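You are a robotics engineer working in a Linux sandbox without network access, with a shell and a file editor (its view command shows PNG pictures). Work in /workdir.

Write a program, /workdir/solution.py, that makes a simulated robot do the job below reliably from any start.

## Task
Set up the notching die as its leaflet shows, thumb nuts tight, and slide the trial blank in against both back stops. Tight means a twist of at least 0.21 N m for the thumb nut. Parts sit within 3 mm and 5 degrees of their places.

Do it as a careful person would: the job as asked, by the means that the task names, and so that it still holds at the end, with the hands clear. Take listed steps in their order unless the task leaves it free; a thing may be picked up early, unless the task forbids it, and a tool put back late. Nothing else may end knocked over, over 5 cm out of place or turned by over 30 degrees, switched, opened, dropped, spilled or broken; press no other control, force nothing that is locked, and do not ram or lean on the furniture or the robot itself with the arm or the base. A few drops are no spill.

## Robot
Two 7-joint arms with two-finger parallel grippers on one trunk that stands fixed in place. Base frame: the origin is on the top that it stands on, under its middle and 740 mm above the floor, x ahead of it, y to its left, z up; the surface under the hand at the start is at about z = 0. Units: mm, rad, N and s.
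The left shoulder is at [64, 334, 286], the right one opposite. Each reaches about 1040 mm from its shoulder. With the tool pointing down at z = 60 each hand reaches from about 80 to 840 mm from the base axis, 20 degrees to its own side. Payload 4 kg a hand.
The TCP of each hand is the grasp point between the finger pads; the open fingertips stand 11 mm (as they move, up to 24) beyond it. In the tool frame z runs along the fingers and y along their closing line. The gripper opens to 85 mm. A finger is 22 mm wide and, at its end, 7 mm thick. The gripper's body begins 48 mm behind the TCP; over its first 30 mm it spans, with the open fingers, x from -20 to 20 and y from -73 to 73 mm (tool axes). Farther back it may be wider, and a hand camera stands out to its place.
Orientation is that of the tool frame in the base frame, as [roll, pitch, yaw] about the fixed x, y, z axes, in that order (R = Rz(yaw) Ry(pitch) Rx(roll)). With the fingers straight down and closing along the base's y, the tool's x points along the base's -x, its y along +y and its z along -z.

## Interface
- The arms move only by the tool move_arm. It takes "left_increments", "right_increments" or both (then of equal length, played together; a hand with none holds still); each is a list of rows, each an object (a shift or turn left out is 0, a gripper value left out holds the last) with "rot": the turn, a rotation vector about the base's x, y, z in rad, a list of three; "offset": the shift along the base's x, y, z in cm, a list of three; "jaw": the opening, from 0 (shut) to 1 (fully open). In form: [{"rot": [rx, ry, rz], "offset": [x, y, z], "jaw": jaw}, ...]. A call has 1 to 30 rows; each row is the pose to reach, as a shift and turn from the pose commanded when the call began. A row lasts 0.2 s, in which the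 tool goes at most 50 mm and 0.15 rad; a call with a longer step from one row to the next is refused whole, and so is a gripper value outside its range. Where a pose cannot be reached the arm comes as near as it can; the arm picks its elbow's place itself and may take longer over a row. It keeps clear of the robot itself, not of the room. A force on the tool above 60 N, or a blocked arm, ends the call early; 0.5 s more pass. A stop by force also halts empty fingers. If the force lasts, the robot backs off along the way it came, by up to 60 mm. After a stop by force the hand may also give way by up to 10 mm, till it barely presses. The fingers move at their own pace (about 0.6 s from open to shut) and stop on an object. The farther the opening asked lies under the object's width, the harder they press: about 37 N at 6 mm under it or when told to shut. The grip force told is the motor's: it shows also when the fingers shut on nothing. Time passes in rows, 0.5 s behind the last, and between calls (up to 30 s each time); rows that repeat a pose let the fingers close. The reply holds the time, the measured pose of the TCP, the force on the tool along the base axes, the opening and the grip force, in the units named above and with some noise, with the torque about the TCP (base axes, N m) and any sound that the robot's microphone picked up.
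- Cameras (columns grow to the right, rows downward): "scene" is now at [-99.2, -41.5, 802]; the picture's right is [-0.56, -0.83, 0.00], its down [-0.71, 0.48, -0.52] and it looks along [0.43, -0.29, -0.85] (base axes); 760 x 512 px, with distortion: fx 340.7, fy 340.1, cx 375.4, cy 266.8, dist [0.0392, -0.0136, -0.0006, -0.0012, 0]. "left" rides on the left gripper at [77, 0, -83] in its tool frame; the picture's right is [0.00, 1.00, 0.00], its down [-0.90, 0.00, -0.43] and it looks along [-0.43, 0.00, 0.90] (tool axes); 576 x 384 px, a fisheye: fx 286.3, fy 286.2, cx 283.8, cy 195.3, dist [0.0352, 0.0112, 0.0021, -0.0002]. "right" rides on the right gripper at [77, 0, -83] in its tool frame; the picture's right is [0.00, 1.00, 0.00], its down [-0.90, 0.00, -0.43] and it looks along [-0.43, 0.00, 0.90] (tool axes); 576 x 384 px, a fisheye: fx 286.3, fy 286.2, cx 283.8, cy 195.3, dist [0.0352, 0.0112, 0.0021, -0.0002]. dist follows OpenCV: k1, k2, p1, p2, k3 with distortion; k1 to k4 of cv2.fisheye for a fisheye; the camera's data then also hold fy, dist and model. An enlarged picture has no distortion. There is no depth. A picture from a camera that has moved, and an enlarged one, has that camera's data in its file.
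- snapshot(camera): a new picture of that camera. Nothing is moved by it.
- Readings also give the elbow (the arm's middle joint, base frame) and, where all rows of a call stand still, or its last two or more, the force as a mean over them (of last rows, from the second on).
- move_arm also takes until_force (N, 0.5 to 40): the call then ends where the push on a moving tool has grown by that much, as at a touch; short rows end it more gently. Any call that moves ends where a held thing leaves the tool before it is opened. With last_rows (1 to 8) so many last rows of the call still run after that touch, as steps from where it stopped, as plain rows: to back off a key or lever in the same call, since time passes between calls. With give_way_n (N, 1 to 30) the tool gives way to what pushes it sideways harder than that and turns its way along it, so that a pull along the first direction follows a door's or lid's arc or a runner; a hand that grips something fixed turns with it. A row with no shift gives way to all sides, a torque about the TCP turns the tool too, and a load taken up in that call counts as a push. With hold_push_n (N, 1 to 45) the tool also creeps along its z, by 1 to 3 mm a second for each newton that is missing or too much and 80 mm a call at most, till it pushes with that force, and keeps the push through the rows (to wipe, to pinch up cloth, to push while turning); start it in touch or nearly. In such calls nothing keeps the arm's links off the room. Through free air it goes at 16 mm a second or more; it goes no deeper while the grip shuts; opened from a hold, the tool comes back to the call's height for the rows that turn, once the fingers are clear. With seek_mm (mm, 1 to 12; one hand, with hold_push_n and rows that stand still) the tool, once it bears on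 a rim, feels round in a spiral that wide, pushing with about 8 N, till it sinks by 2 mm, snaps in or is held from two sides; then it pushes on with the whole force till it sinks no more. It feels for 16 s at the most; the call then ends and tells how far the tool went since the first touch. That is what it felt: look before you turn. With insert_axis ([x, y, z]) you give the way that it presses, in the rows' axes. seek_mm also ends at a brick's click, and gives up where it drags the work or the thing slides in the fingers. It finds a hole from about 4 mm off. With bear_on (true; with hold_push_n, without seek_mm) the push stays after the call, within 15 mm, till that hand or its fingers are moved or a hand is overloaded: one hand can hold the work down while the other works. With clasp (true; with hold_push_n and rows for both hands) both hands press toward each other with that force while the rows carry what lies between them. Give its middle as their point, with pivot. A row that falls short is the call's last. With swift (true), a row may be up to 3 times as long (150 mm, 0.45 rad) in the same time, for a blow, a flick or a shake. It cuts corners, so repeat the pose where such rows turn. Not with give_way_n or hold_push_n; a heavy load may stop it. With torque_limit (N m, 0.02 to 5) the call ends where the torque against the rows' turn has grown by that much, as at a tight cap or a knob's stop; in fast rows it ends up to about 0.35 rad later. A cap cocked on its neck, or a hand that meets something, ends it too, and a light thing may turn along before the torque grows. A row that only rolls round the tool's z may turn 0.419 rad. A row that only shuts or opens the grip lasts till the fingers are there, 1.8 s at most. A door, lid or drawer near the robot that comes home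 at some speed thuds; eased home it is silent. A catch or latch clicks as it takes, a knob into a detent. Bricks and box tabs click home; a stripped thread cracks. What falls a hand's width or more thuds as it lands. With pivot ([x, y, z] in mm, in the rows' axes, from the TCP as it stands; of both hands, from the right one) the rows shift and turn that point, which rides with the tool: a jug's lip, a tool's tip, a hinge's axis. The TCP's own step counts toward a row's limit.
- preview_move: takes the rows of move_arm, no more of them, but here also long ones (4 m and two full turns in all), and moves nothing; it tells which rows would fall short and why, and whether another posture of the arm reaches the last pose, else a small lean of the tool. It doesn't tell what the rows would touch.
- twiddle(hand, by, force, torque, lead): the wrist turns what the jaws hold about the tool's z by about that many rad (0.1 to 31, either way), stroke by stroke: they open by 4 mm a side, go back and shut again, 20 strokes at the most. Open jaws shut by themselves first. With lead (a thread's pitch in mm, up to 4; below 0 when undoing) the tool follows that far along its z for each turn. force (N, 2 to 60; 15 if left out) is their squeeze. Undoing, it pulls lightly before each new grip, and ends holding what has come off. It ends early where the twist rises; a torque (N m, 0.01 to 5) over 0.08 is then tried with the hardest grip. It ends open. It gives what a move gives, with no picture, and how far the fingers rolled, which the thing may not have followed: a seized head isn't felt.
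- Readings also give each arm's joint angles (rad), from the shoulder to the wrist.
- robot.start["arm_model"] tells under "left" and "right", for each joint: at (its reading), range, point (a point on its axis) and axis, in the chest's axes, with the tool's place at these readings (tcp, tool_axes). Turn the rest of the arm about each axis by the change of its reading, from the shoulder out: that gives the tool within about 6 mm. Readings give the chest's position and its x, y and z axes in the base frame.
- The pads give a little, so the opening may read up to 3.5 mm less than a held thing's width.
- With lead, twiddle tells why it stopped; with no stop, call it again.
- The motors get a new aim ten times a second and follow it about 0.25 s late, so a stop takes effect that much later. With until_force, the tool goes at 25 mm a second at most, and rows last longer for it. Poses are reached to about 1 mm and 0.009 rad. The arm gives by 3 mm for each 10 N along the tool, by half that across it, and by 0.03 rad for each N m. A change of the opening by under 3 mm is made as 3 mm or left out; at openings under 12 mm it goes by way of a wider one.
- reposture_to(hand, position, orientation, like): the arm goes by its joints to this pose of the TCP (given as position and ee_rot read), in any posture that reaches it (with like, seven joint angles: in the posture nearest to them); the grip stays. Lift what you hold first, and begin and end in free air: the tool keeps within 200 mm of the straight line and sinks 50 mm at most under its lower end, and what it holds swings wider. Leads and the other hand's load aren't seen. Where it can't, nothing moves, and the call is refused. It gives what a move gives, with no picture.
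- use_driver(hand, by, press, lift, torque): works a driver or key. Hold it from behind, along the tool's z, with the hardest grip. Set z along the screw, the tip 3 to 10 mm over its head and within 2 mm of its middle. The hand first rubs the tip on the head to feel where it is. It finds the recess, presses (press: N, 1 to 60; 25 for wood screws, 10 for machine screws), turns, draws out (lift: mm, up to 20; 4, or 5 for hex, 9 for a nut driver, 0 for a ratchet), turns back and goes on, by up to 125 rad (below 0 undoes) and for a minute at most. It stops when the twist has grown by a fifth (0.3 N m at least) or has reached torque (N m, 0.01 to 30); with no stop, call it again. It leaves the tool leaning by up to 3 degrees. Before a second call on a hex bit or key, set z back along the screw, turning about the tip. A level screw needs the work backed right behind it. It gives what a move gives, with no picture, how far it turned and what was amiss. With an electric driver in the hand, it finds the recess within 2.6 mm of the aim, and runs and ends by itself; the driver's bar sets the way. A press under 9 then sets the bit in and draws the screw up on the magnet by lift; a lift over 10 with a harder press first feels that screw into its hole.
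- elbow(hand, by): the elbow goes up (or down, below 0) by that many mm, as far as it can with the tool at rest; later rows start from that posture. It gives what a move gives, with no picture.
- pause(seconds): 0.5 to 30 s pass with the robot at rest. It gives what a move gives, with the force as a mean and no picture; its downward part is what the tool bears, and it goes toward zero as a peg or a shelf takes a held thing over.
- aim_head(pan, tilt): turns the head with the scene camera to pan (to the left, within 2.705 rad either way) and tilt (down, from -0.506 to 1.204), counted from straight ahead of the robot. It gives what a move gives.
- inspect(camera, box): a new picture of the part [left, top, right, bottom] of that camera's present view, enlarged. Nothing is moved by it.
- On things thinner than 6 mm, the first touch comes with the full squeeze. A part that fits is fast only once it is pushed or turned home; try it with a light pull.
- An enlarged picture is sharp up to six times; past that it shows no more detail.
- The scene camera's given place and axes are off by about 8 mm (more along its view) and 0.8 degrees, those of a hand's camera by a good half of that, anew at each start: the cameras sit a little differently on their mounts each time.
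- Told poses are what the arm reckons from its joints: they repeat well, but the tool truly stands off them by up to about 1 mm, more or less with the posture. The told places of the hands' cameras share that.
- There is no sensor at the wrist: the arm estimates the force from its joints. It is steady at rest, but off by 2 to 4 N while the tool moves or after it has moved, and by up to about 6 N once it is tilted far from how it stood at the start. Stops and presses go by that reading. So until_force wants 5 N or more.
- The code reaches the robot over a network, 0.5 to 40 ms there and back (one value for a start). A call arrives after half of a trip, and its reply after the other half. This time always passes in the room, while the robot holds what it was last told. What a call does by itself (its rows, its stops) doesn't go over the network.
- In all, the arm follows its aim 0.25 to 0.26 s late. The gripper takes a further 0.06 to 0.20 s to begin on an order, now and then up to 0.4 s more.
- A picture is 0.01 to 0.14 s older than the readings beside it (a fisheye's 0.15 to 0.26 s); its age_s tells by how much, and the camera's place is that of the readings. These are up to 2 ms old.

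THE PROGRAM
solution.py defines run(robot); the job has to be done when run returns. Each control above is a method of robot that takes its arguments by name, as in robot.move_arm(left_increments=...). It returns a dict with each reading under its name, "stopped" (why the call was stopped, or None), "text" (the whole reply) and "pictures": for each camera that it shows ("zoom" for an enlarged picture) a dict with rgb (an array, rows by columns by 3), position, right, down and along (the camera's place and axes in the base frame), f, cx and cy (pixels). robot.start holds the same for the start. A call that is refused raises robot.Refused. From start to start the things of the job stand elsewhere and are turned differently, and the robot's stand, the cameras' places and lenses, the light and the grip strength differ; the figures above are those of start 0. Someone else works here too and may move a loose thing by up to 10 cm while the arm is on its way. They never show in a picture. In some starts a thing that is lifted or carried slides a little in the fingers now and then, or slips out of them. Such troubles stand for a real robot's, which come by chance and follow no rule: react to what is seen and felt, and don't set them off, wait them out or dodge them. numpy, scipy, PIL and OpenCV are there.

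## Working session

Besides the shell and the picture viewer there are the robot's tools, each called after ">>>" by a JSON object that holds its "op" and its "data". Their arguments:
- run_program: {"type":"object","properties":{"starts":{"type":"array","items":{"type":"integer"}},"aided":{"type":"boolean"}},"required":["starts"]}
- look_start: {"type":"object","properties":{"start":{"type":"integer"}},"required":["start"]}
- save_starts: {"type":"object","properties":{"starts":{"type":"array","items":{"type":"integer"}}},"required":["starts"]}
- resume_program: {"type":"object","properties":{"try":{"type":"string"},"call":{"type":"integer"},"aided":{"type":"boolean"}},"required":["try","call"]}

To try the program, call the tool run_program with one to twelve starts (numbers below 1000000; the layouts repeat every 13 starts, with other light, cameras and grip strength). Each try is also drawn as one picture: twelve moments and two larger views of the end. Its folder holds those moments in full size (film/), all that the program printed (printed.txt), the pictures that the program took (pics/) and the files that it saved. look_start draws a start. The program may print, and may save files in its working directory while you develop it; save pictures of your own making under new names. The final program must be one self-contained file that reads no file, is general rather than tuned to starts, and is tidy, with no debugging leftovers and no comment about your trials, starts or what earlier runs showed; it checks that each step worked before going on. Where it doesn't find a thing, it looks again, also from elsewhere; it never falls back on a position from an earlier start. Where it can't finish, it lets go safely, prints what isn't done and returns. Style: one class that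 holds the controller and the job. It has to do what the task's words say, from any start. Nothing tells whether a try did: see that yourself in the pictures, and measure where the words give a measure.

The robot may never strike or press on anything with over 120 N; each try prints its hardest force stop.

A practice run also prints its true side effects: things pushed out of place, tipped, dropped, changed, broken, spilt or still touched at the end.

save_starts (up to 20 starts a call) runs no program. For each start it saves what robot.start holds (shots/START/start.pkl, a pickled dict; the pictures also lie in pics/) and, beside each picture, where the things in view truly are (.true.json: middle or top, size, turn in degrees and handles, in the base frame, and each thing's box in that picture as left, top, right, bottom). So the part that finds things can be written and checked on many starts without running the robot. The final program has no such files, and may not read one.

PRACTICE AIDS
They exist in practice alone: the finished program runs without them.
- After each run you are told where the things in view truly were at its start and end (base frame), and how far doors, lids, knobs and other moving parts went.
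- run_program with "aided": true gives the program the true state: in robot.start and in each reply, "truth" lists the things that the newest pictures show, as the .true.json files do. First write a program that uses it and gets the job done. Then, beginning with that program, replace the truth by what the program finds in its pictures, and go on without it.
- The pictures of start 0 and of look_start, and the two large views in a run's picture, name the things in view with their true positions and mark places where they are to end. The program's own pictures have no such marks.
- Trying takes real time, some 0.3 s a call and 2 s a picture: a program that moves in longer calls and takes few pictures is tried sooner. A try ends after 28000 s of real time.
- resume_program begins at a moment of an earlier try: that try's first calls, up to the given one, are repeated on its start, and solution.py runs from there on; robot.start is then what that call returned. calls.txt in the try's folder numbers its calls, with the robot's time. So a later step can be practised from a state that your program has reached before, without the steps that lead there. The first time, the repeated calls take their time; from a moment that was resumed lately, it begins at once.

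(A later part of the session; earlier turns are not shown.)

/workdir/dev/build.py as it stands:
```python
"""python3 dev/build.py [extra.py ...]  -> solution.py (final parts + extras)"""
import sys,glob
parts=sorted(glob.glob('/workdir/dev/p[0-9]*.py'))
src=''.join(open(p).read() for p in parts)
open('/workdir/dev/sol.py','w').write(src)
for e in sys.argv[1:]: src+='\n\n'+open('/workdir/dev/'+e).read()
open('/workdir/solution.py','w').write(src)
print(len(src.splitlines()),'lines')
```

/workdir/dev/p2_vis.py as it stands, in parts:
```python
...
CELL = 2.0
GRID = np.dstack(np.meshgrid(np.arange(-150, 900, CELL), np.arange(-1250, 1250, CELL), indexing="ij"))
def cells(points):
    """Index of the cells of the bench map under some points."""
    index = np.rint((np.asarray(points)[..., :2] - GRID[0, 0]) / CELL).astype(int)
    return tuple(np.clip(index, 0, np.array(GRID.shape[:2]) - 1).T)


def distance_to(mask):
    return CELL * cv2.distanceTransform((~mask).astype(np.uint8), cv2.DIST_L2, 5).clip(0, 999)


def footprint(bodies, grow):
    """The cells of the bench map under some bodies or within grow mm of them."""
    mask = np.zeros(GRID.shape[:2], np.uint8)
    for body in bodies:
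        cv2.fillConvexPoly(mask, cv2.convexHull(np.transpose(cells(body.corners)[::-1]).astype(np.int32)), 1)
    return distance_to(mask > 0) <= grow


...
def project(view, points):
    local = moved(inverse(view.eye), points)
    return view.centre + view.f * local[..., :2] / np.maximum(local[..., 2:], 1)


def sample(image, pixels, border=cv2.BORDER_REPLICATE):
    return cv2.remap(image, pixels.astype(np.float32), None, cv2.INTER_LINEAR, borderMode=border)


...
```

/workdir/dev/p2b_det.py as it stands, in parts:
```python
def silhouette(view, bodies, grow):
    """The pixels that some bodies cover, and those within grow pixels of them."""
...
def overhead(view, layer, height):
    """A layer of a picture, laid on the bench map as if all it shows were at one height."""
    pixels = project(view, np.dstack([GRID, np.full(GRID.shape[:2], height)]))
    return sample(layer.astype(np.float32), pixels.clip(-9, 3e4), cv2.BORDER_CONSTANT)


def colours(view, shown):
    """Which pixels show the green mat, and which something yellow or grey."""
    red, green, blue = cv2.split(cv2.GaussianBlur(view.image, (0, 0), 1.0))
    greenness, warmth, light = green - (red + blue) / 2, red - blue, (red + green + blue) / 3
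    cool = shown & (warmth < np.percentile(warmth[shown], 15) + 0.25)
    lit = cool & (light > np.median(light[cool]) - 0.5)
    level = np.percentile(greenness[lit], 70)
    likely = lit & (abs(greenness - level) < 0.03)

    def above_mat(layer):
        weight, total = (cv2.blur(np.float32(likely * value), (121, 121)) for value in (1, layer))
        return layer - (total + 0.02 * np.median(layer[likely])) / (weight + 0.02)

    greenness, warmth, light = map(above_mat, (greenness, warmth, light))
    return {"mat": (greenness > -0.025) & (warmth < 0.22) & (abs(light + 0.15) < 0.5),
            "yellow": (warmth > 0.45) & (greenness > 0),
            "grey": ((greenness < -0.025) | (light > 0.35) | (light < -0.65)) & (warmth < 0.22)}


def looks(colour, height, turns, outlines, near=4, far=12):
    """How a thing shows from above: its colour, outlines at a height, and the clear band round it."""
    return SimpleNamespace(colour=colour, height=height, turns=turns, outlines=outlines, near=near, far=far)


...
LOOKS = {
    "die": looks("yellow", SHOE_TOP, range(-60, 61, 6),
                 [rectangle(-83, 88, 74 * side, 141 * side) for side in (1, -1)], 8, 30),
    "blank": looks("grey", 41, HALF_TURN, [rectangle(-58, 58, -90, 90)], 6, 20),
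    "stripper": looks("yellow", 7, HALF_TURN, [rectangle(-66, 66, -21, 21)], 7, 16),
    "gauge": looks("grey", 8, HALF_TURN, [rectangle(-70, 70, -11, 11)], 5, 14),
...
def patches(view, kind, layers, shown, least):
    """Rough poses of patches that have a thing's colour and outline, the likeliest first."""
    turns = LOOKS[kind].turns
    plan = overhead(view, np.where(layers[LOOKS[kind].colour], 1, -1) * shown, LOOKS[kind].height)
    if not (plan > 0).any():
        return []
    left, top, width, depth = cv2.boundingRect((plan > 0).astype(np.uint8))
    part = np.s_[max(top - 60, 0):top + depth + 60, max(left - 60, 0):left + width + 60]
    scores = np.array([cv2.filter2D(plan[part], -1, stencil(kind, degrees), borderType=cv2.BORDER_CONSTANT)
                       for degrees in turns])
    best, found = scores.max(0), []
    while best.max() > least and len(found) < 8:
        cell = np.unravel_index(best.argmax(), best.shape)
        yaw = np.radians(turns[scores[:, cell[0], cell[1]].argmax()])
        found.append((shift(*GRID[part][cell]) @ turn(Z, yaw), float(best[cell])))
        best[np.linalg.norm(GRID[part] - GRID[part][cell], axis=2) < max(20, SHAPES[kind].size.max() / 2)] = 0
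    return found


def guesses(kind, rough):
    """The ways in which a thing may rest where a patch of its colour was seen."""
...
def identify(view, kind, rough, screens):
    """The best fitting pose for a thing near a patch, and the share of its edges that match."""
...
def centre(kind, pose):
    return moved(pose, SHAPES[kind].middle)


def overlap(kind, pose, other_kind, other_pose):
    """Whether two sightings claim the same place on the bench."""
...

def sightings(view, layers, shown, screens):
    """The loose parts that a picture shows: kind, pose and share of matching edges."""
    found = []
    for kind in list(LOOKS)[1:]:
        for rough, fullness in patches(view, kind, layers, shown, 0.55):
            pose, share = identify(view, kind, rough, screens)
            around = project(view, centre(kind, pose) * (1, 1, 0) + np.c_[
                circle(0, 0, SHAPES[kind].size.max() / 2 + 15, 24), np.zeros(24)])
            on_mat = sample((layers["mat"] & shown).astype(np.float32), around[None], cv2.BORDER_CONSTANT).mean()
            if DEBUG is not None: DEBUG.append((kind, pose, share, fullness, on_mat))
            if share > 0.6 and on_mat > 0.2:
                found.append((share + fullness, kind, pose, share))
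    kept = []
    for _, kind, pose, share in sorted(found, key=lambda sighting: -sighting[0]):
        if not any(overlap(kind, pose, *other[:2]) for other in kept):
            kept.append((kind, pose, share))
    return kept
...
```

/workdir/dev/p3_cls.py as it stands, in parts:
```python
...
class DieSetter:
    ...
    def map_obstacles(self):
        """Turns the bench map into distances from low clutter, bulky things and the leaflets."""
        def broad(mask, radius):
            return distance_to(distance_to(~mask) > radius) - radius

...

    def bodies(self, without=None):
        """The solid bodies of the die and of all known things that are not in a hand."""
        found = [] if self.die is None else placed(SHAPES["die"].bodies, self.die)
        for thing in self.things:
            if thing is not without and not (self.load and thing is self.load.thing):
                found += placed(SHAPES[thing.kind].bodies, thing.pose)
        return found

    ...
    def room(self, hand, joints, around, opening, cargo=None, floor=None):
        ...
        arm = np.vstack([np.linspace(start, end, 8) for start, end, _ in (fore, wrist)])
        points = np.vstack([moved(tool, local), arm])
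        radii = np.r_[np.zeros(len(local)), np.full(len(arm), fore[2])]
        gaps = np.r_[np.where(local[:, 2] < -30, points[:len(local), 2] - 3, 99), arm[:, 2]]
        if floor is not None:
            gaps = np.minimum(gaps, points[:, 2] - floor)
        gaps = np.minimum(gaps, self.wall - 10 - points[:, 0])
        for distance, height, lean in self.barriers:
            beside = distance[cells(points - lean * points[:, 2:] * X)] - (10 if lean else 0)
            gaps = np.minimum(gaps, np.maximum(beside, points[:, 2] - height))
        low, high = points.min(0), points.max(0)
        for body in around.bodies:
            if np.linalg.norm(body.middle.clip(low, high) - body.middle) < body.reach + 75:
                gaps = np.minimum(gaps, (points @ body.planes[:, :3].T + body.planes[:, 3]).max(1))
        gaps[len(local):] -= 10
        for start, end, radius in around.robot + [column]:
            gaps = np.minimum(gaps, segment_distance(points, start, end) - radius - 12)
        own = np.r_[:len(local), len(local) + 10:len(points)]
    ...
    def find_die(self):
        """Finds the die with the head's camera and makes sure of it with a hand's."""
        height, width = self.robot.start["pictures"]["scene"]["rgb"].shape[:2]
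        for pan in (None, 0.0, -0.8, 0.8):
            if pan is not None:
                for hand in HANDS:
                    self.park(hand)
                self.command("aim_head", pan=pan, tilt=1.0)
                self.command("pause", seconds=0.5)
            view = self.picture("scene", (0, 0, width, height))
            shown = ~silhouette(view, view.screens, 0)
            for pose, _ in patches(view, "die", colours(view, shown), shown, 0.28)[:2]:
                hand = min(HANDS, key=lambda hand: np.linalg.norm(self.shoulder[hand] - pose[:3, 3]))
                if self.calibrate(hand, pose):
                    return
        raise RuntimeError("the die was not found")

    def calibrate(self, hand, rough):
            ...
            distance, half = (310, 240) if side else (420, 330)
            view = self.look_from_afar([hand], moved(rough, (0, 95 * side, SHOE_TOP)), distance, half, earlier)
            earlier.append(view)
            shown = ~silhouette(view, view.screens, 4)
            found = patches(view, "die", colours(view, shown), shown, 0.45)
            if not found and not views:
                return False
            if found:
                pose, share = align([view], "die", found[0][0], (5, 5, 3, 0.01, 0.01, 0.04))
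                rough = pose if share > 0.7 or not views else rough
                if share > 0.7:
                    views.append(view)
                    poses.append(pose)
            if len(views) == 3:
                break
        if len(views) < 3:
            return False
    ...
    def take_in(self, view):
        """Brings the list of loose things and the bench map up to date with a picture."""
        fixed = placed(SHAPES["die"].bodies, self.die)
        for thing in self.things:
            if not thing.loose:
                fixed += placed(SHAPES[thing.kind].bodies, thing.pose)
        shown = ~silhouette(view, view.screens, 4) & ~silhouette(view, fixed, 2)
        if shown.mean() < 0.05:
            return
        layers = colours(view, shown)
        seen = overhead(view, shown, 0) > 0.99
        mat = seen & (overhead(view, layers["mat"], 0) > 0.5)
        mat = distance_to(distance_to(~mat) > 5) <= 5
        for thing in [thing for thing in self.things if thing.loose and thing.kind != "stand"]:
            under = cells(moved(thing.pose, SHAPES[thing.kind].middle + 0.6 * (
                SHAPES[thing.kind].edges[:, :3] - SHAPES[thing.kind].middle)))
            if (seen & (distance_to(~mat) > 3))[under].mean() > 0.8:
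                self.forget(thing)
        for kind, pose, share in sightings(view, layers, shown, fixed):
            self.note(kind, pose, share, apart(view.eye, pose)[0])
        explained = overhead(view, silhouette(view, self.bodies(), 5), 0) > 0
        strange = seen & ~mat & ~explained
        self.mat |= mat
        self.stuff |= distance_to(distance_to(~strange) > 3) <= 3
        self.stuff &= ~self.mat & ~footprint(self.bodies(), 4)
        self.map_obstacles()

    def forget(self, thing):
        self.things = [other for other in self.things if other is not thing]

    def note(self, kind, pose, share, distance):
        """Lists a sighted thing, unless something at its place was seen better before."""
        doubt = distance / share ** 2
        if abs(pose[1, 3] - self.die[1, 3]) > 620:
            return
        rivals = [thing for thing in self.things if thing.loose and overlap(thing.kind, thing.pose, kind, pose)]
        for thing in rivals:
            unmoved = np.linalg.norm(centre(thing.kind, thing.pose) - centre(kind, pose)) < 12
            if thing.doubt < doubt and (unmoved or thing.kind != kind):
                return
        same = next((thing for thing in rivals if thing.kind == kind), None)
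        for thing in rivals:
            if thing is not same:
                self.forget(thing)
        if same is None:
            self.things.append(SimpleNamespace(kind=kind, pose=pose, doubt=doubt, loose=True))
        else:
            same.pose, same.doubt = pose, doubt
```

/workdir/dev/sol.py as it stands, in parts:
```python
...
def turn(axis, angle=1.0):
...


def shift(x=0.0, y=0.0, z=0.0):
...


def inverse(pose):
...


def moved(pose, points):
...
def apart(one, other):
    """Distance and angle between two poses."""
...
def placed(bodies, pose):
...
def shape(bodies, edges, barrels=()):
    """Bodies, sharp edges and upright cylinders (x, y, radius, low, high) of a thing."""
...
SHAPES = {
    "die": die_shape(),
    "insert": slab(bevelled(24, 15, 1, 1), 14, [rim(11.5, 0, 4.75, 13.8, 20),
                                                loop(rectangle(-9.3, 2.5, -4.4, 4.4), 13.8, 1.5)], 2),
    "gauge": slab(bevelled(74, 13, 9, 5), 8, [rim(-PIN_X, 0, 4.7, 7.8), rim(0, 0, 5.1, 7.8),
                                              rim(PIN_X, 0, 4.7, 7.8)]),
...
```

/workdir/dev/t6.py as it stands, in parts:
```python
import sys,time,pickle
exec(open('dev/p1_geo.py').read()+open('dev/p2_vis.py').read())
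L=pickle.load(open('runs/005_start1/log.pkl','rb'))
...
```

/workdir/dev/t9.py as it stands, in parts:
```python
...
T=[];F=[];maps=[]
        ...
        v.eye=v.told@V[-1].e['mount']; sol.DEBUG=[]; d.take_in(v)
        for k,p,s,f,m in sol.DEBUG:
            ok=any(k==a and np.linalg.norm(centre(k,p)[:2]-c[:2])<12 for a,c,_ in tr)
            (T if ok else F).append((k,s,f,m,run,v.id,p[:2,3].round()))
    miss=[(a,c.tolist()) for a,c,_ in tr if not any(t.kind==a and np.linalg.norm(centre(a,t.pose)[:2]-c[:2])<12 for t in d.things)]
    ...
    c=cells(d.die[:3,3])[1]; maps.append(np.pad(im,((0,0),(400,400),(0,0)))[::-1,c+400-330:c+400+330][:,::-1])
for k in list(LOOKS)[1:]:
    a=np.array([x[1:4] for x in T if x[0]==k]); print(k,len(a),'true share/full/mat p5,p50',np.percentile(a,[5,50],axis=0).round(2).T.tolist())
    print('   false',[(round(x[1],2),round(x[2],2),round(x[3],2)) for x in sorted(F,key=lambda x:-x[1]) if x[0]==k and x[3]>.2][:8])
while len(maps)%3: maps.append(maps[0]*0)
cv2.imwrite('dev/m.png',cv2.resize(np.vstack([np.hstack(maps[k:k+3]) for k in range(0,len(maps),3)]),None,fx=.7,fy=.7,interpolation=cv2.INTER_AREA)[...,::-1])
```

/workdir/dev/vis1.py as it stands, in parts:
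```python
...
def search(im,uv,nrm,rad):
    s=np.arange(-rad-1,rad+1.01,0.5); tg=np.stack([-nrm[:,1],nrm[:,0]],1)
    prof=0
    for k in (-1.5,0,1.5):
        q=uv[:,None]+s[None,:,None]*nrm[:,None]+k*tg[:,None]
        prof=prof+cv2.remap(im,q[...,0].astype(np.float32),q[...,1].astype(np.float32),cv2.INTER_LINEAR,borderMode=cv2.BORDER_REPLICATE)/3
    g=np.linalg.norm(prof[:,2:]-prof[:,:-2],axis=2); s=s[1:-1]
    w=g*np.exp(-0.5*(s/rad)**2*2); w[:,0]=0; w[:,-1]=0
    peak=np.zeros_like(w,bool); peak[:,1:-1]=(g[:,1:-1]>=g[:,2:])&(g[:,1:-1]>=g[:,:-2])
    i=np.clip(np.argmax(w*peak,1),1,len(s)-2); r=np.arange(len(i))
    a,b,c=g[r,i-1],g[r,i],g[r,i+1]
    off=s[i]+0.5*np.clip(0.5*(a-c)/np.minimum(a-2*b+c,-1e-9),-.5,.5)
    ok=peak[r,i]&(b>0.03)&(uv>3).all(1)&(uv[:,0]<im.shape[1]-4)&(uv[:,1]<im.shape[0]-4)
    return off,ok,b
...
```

View /workdir/dev/m.png

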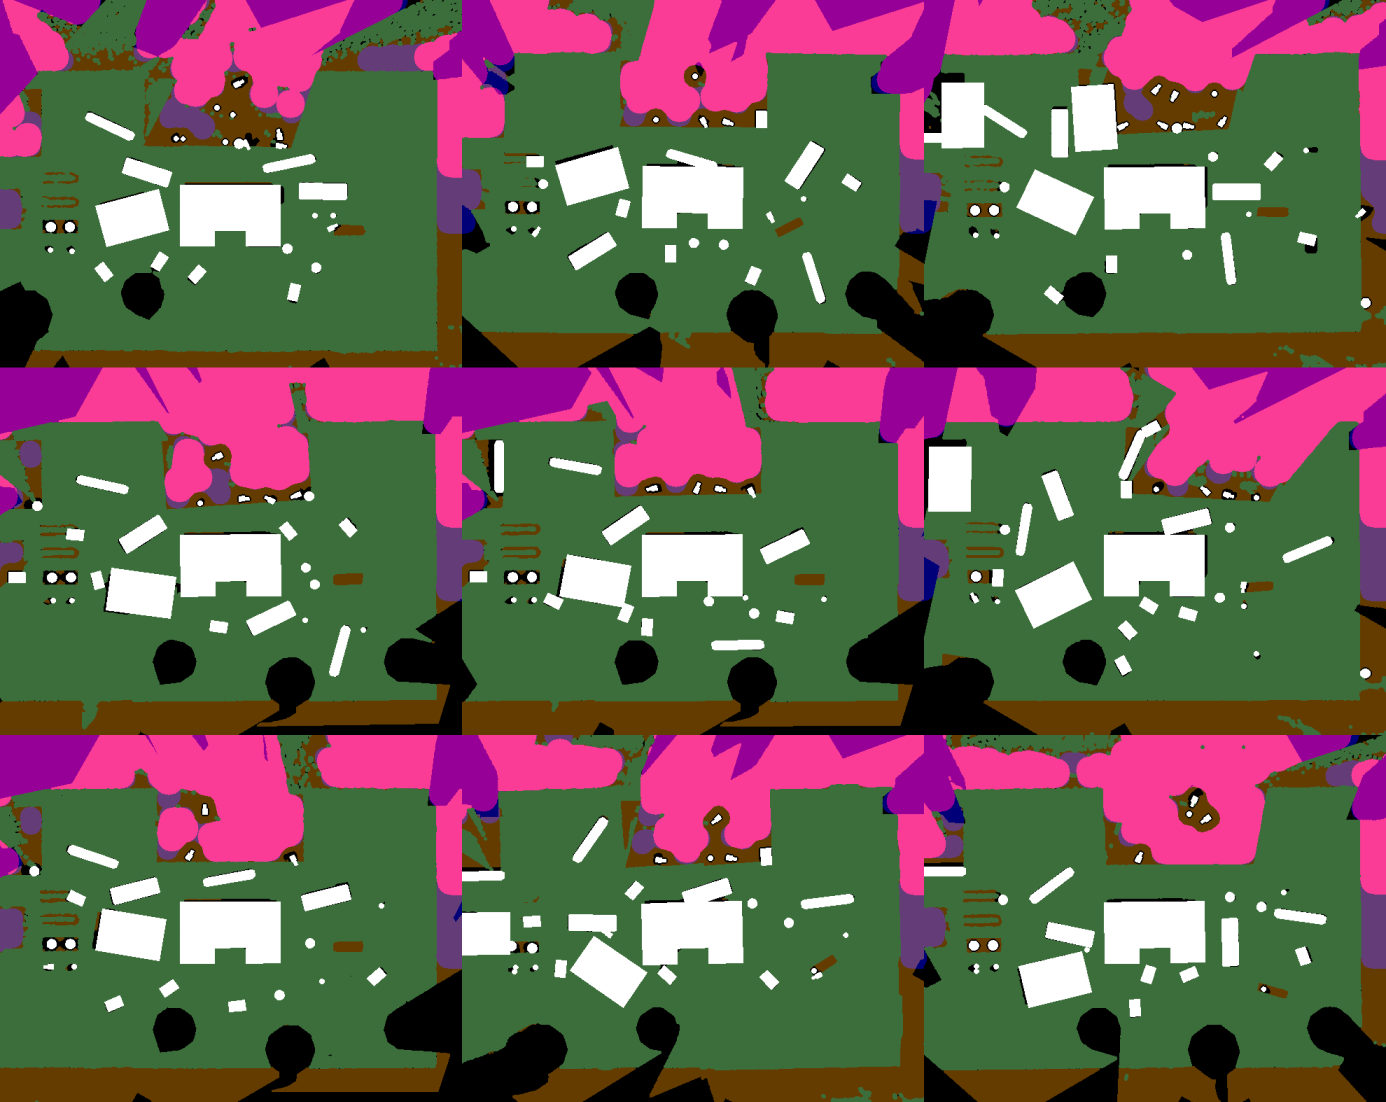

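```bash
cd /workdir && python3 - <<'E'
s=open('dev/p2b_det.py').read()
s=s[:s.index("def sightings(")]+'''def likeness(view, kind, pose, layers, shown):
    """Shares of a thing's colour within its outline and just outside it, and of mat around it."""
    covered = silhouette(view, placed(SHAPES[kind].bodies, pose), 0)
    millimetre = view.f / apart(view.eye, pose)[0]
    outside = distance_to(covered) / CELL / millimetre
    colour = layers[LOOKS[kind].colour]
    zones = ((colour, covered), (colour, (outside > 2.5) & (outside < 6)), (layers["mat"], abs(outside - 14) < 4))
    return [(layer & zone & shown).sum() / max((zone & shown).sum(), 0.4 * zone.sum(), 1) for layer, zone in zones]


def sightings(view, layers, shown, screens):
    """The loose parts that a picture shows: kind, pose and how well each matches, up to 1."""
    found = []
    for kind in list(LOOKS)[1:]:
        for rough in patches(view, kind, layers, shown, 0.55):
            if likeness(view, kind, guesses(kind, rough)[0], layers, shown)[2] < 0.4:
                continue
            pose, share = identify(view, kind, rough, screens)
            within, beside, _ = likeness(view, kind, pose, layers, shown)
            match = share * min(1, within / LOOKS[kind].filled) * (1 - beside)
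            if DEBUG is not None: DEBUG.append((kind, pose, share, within, beside, _, match))
            if match > 0.6:
                found.append((kind, pose, match))
    kept = []
    for kind, pose, match in sorted(found, key=lambda sighting: -sighting[2]):
        if not any(overlap(kind, pose, *other[:2]) for other in kept):
            kept.append((kind, pose, match))
    return kept
DEBUG=None
'''
s=s.replace('''    return {"mat": (greenness > -0.025) & (warmth < 0.22) & (abs(light + 0.15) < 0.5),
            "yellow": (warmth > 0.45) & (greenness > 0),
            "grey": ((greenness < -0.025) | (light > 0.35) | (light < -0.65)) & (warmth < 0.22)}
''','''    grey = ((greenness < -0.025) | (light > 0.35) | (light < -0.65)) & (warmth < 0.22)
    return {"mat": ~grey & (warmth < 0.1), "yellow": (warmth > 0.45) & (greenness > 0),
            "pale": grey & (light > -0.1), "dark": grey & (light < 0.2)}
''').replace("and which something yellow or grey","and which something yellow, pale or dark")
s=s.replace('''def looks(colour, height, turns, outlines, near=4, far=12):
    """How a thing shows from above: its colour, outlines at a height, and the clear band round it."""
    return SimpleNamespace(colour=colour, height=height, turns=turns, outlines=outlines, near=near, far=far)
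''','''def looks(colour, filled, height, turns, outlines, near, far):
    """How a thing shows from above: a colour that fills a share of it, outlines, a clear band round it."""
    return SimpleNamespace(colour=colour, filled=filled, height=height, turns=turns, outlines=outlines,
                           near=near, far=far)
''')
for k,c,f in (("die","yellow",1),("blank","pale",1),("stripper","yellow",0.9),("gauge","pale",0.7),("insert","dark",0.75),("nut","dark",0.75),("stop","yellow",0.9)):
    i=s.index(f'"{k}": looks("'); j=s.index(',',i); s=s[:i]+f'"{k}": looks("{c}", {f}'+s[j:]
s=s.replace("found.append((shift(*GRID[part][cell]) @ turn(Z, yaw), float(best[cell])))","found.append(shift(*GRID[part][cell]) @ turn(Z, yaw))")
s=s.replace('''    pixels = project(view, np.dstack([GRID, np.full(GRID.shape[:2], height)]))
    return sample(layer.astype(np.float32), pixels.clip(-9, 3e4), cv2.BORDER_CONSTANT)
''','''    local = inverse(view.eye)[:3] @ [[0, CELL, GRID[0, 0, 0]], [CELL, 0, GRID[0, 0, 1]], [0, 0, height], [0, 0, 1]]
    lens = np.array([[view.f, 0, view.centre[0]], [0, view.f, view.centre[1]], [0, 0, 1]])
    plan = cv2.warpPerspective(layer.astype(np.float32), lens @ local, GRID.shape[1::-1],
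                               flags=cv2.INTER_LINEAR | cv2.WARP_INVERSE_MAP)
    rows, columns = np.ogrid[:plan.shape[0], :plan.shape[1]]
    return plan * (local[2, 0] * columns + local[2, 1] * rows + local[2, 2] > 0)
''')
open('dev/p2b_det.py','w').write(s)
s=open('dev/p2_vis.py').read()
s=s.replace('''def footprint(''','''def broad(mask, width):
    """The parts of a mask on the bench map that are at least that wide."""
    return cv2.morphologyEx(mask.astype(np.uint8), cv2.MORPH_OPEN, np.ones((int(width / CELL) | 1,) * 2)) > 0


def footprint(''').replace("def sample(image, pixels, border=cv2.BORDER_REPLICATE):","def sample(image, pixels):").replace("borderMode=border","borderMode=cv2.BORDER_REPLICATE")
open('dev/p2_vis.py','w').write(s)
s=open('dev/p3_cls.py').read()
old=s[s.index("        def broad(mask, radius):"):s.index("    def bodies(self")]
new='''        x, middle = GRID[..., 0], 330 if self.die is None else self.die[0, 3]
        unknown = ~self.mat & ~footprint(self.bodies(), 12)
        leaflets = np.logical_or.accumulate(broad(unknown & (x > middle + 110), 56), axis=0)
        bulky = broad(unknown & (x > middle - 100), 56)
        self.barriers = [(distance_to(self.stuff) - CELL / 2, 18, 0), (distance_to(bulky), 110, 0),
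                         (distance_to(leaflets) - 10, 275, 0.3)]
        fall = self.mat[:-5].mean(1) - self.mat[5:].mean(1)
        self.wall = max(middle + 340, x[(fall * (x[5:, 0] > middle + 340)).argmax(), 0])

'''
s=s.replace(old,new).replace(" - (10 if lean else 0)\n","\n")
s=s.replace("for pose, _ in patches(view","for pose in patches(view").replace("found[0][0], (5, 5","found[0], (5, 5")
old=s[s.index("        mat = seen & (overhead"):s.index("    def forget(")]
new='''        mat = broad(seen & (overhead(view, layers["mat"], 0) > 0.5), 10)
        for thing in [thing for thing in self.things if thing.loose and thing.kind != "stand"]:
            form = SHAPES[thing.kind]
            if mat[cells(moved(thing.pose, 0.4 * form.middle + 0.6 * form.edges[:, :3]))].mean() > 0.85:
                self.forget(thing)
        for kind, pose, match in sightings(view, layers, shown, fixed):
            self.note(kind, pose, match, apart(view.eye, pose)[0])
        explained = overhead(view, silhouette(view, self.bodies(), 5), 0) > 0
        self.mat |= mat
        self.stuff |= broad(seen & ~mat & ~explained, 6)
        self.stuff &= ~self.mat & ~footprint(self.bodies(), 4)
        self.map_obstacles()

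'''
s=s.replace(old,new).replace("def note(self, kind, pose, share, distance)","def note(self, kind, pose, match, distance)").replace("doubt = distance / share ** 2","doubt = distance / match ** 2")
open('dev/p3_cls.py','w').write(s)
s=open('dev/t9.py').read()
s=s.replace("for k,p,s,f,m in sol.DEBUG","for k,p,*m in sol.DEBUG").replace("append((k,s,f,m,run,v.id,p[:2,3].round()))","append((k,m,run,v.id,p[:2,3].round()))")
s=s[:s.index("for k in list(LOOKS)")]+'''for k in list(LOOKS)[1:]:
    a=np.array([x[1] for x in T if x[0]==k]); print(k,len(a),'true share/within/beside/mat/match p5,p25,p50',np.percentile(a,[5,25,50],axis=0).round(2).T.tolist())
    print('   false',[(np.round(x[1],2).tolist(),x[4].tolist()) for x in sorted(F,key=lambda x:-x[1][-1]) if x[0]==k][:3])
'''+s[s.index("while len(maps)"):]
open('dev/t9.py','w').write(s)
E
python3 dev/build.py dbg.py x1.py; python3 dev/t9.py 008_start3 008_start8 009_start39 009_start40 009_start43 009_start46 009_start48 009_start50 009_start51 2>&1 | sed 's/np.float[0-9]*//g'
```

```text
1037 lines
008_start3 miss [] extra [('stop', [177.0, -108.0], 1284), ('stop', [184.0, -66.0], 888)] wall 694.0 t 32.4
008_start8 miss [] extra [] wall 742.0 t 35.8
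009_start39 miss [] extra [('stop', [227.0, -18.0], 973), ('blank', [562.0, -358.0], 1863), ('stop', [225.0, -78.0], 1343)] wall 740.0 t 28.0
009_start40 miss [] extra [('stop', [234.0, 624.0], 914)] wall 740.0 t 35.0
009_start43 miss [] extra [('stop', [234.0, 681.0], 953), ('stop', [235.0, 623.0], 890)] wall 740.0 t 34.3
009_start46 miss [] extra [('blank', [580.0, 55.0], 895), ('stop', [230.0, -81.0], 1074), ('stop', [254.0, -7.0], 1392)] wall 736.0 t 32.9
009_start48 miss [] extra [('stop', [221.0, 693.0], 1318)] wall 742.0 t 32.4
009_start50 miss [('stop', [225.0, -777.0, 20.0])] extra [('gauge', [535.0, -471.0], 1029)] wall 742.0 t 34.2
009_start51 miss [] extra [('stop', [226.0, 620.0], 1244)] wall 742.0 t 40.9
blank 29 true share/within/beside/mat/match p5,p25,p50 [[1.0, 1.0, 1.0], [0.98, 0.99, 0.99], [0.0, 0.0, 0.0], [0.68, 0.85, 0.95], [0.97, 0.98, 0.99]]
   false [([1.0, 0.83, 0.0, 0.96, 0.83], [299.0, 72.0]), ([0.82, 0.91, 0.0, 1.0, 0.75], [580.0, 55.0]), ([0.86, 0.83, 0.1, 0.95, 0.65], [323.0, 233.0])]
stripper 80 true share/within/beside/mat/match p5,p25,p50 [[0.97, 1.0, 1.0], [0.95, 0.98, 0.99], [0.0, 0.0, 0.0], [0.82, 0.99, 1.0], [0.96, 1.0, 1.0]]
   false []
gauge 52 true share/within/beside/mat/match p5,p25,p50 [[0.87, 0.95, 0.99], [0.8, 0.84, 0.92], [0.0, 0.0, 0.0], [0.88, 1.0, 1.0], [0.87, 0.94, 0.99]]
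   false [([0.77, 0.77, 0.19, 0.74, 0.62], [535.0, -471.0]), ([0.68, 0.73, 0.18, 0.52, 0.55], [490.0, -500.0]), ([0.66, 0.85, 0.2, 0.93, 0.53], [567.0, 19.0])]
insert 154 true share/within/beside/mat/match p5,p25,p50 [[0.82, 0.96, 0.98], [0.72, 0.8, 0.85], [0.0, 0.0, 0.0], [0.82, 1.0, 1.0], [0.79, 0.95, 0.97]]
   false [([0.74, 0.58, 0.11, 0.91, 0.51], [438.0, 620.0]), ([0.48, 0.81, 0.0, 1.0, 0.48], [43.0, -81.0]), ([0.78, 0.59, 0.22, 0.5, 0.47], [751.0, 498.0])]
nut 83 true share/within/beside/mat/match p5,p25,p50 [[0.79, 0.94, 0.96], [0.7, 0.76, 0.83], [0.0, 0.0, 0.0], [0.99, 1.0, 1.0], [0.78, 0.91, 0.95]]
   false [([0.81, 0.78, 0.27, 0.84, 0.59], [451.0, -152.0]), ([0.85, 0.81, 0.32, 0.8, 0.58], [162.0, -382.0]), ([0.74, 0.68, 0.16, 0.73, 0.57], [100.0, 94.0])]
stop 56 true share/within/beside/mat/match p5,p25,p50 [[0.79, 0.95, 0.97], [0.55, 0.69, 0.76], [0.0, 0.0, 0.0], [0.72, 0.96, 1.0], [0.57, 0.73, 0.79]]
   false [([0.85, 0.88, 0.11, 1.0, 0.74], [235.0, 623.0]), ([0.8, 0.95, 0.08, 1.0, 0.74], [234.0, 681.0]), ([0.94, 0.78, 0.11, 1.0, 0.73], [184.0, -66.0])]
```

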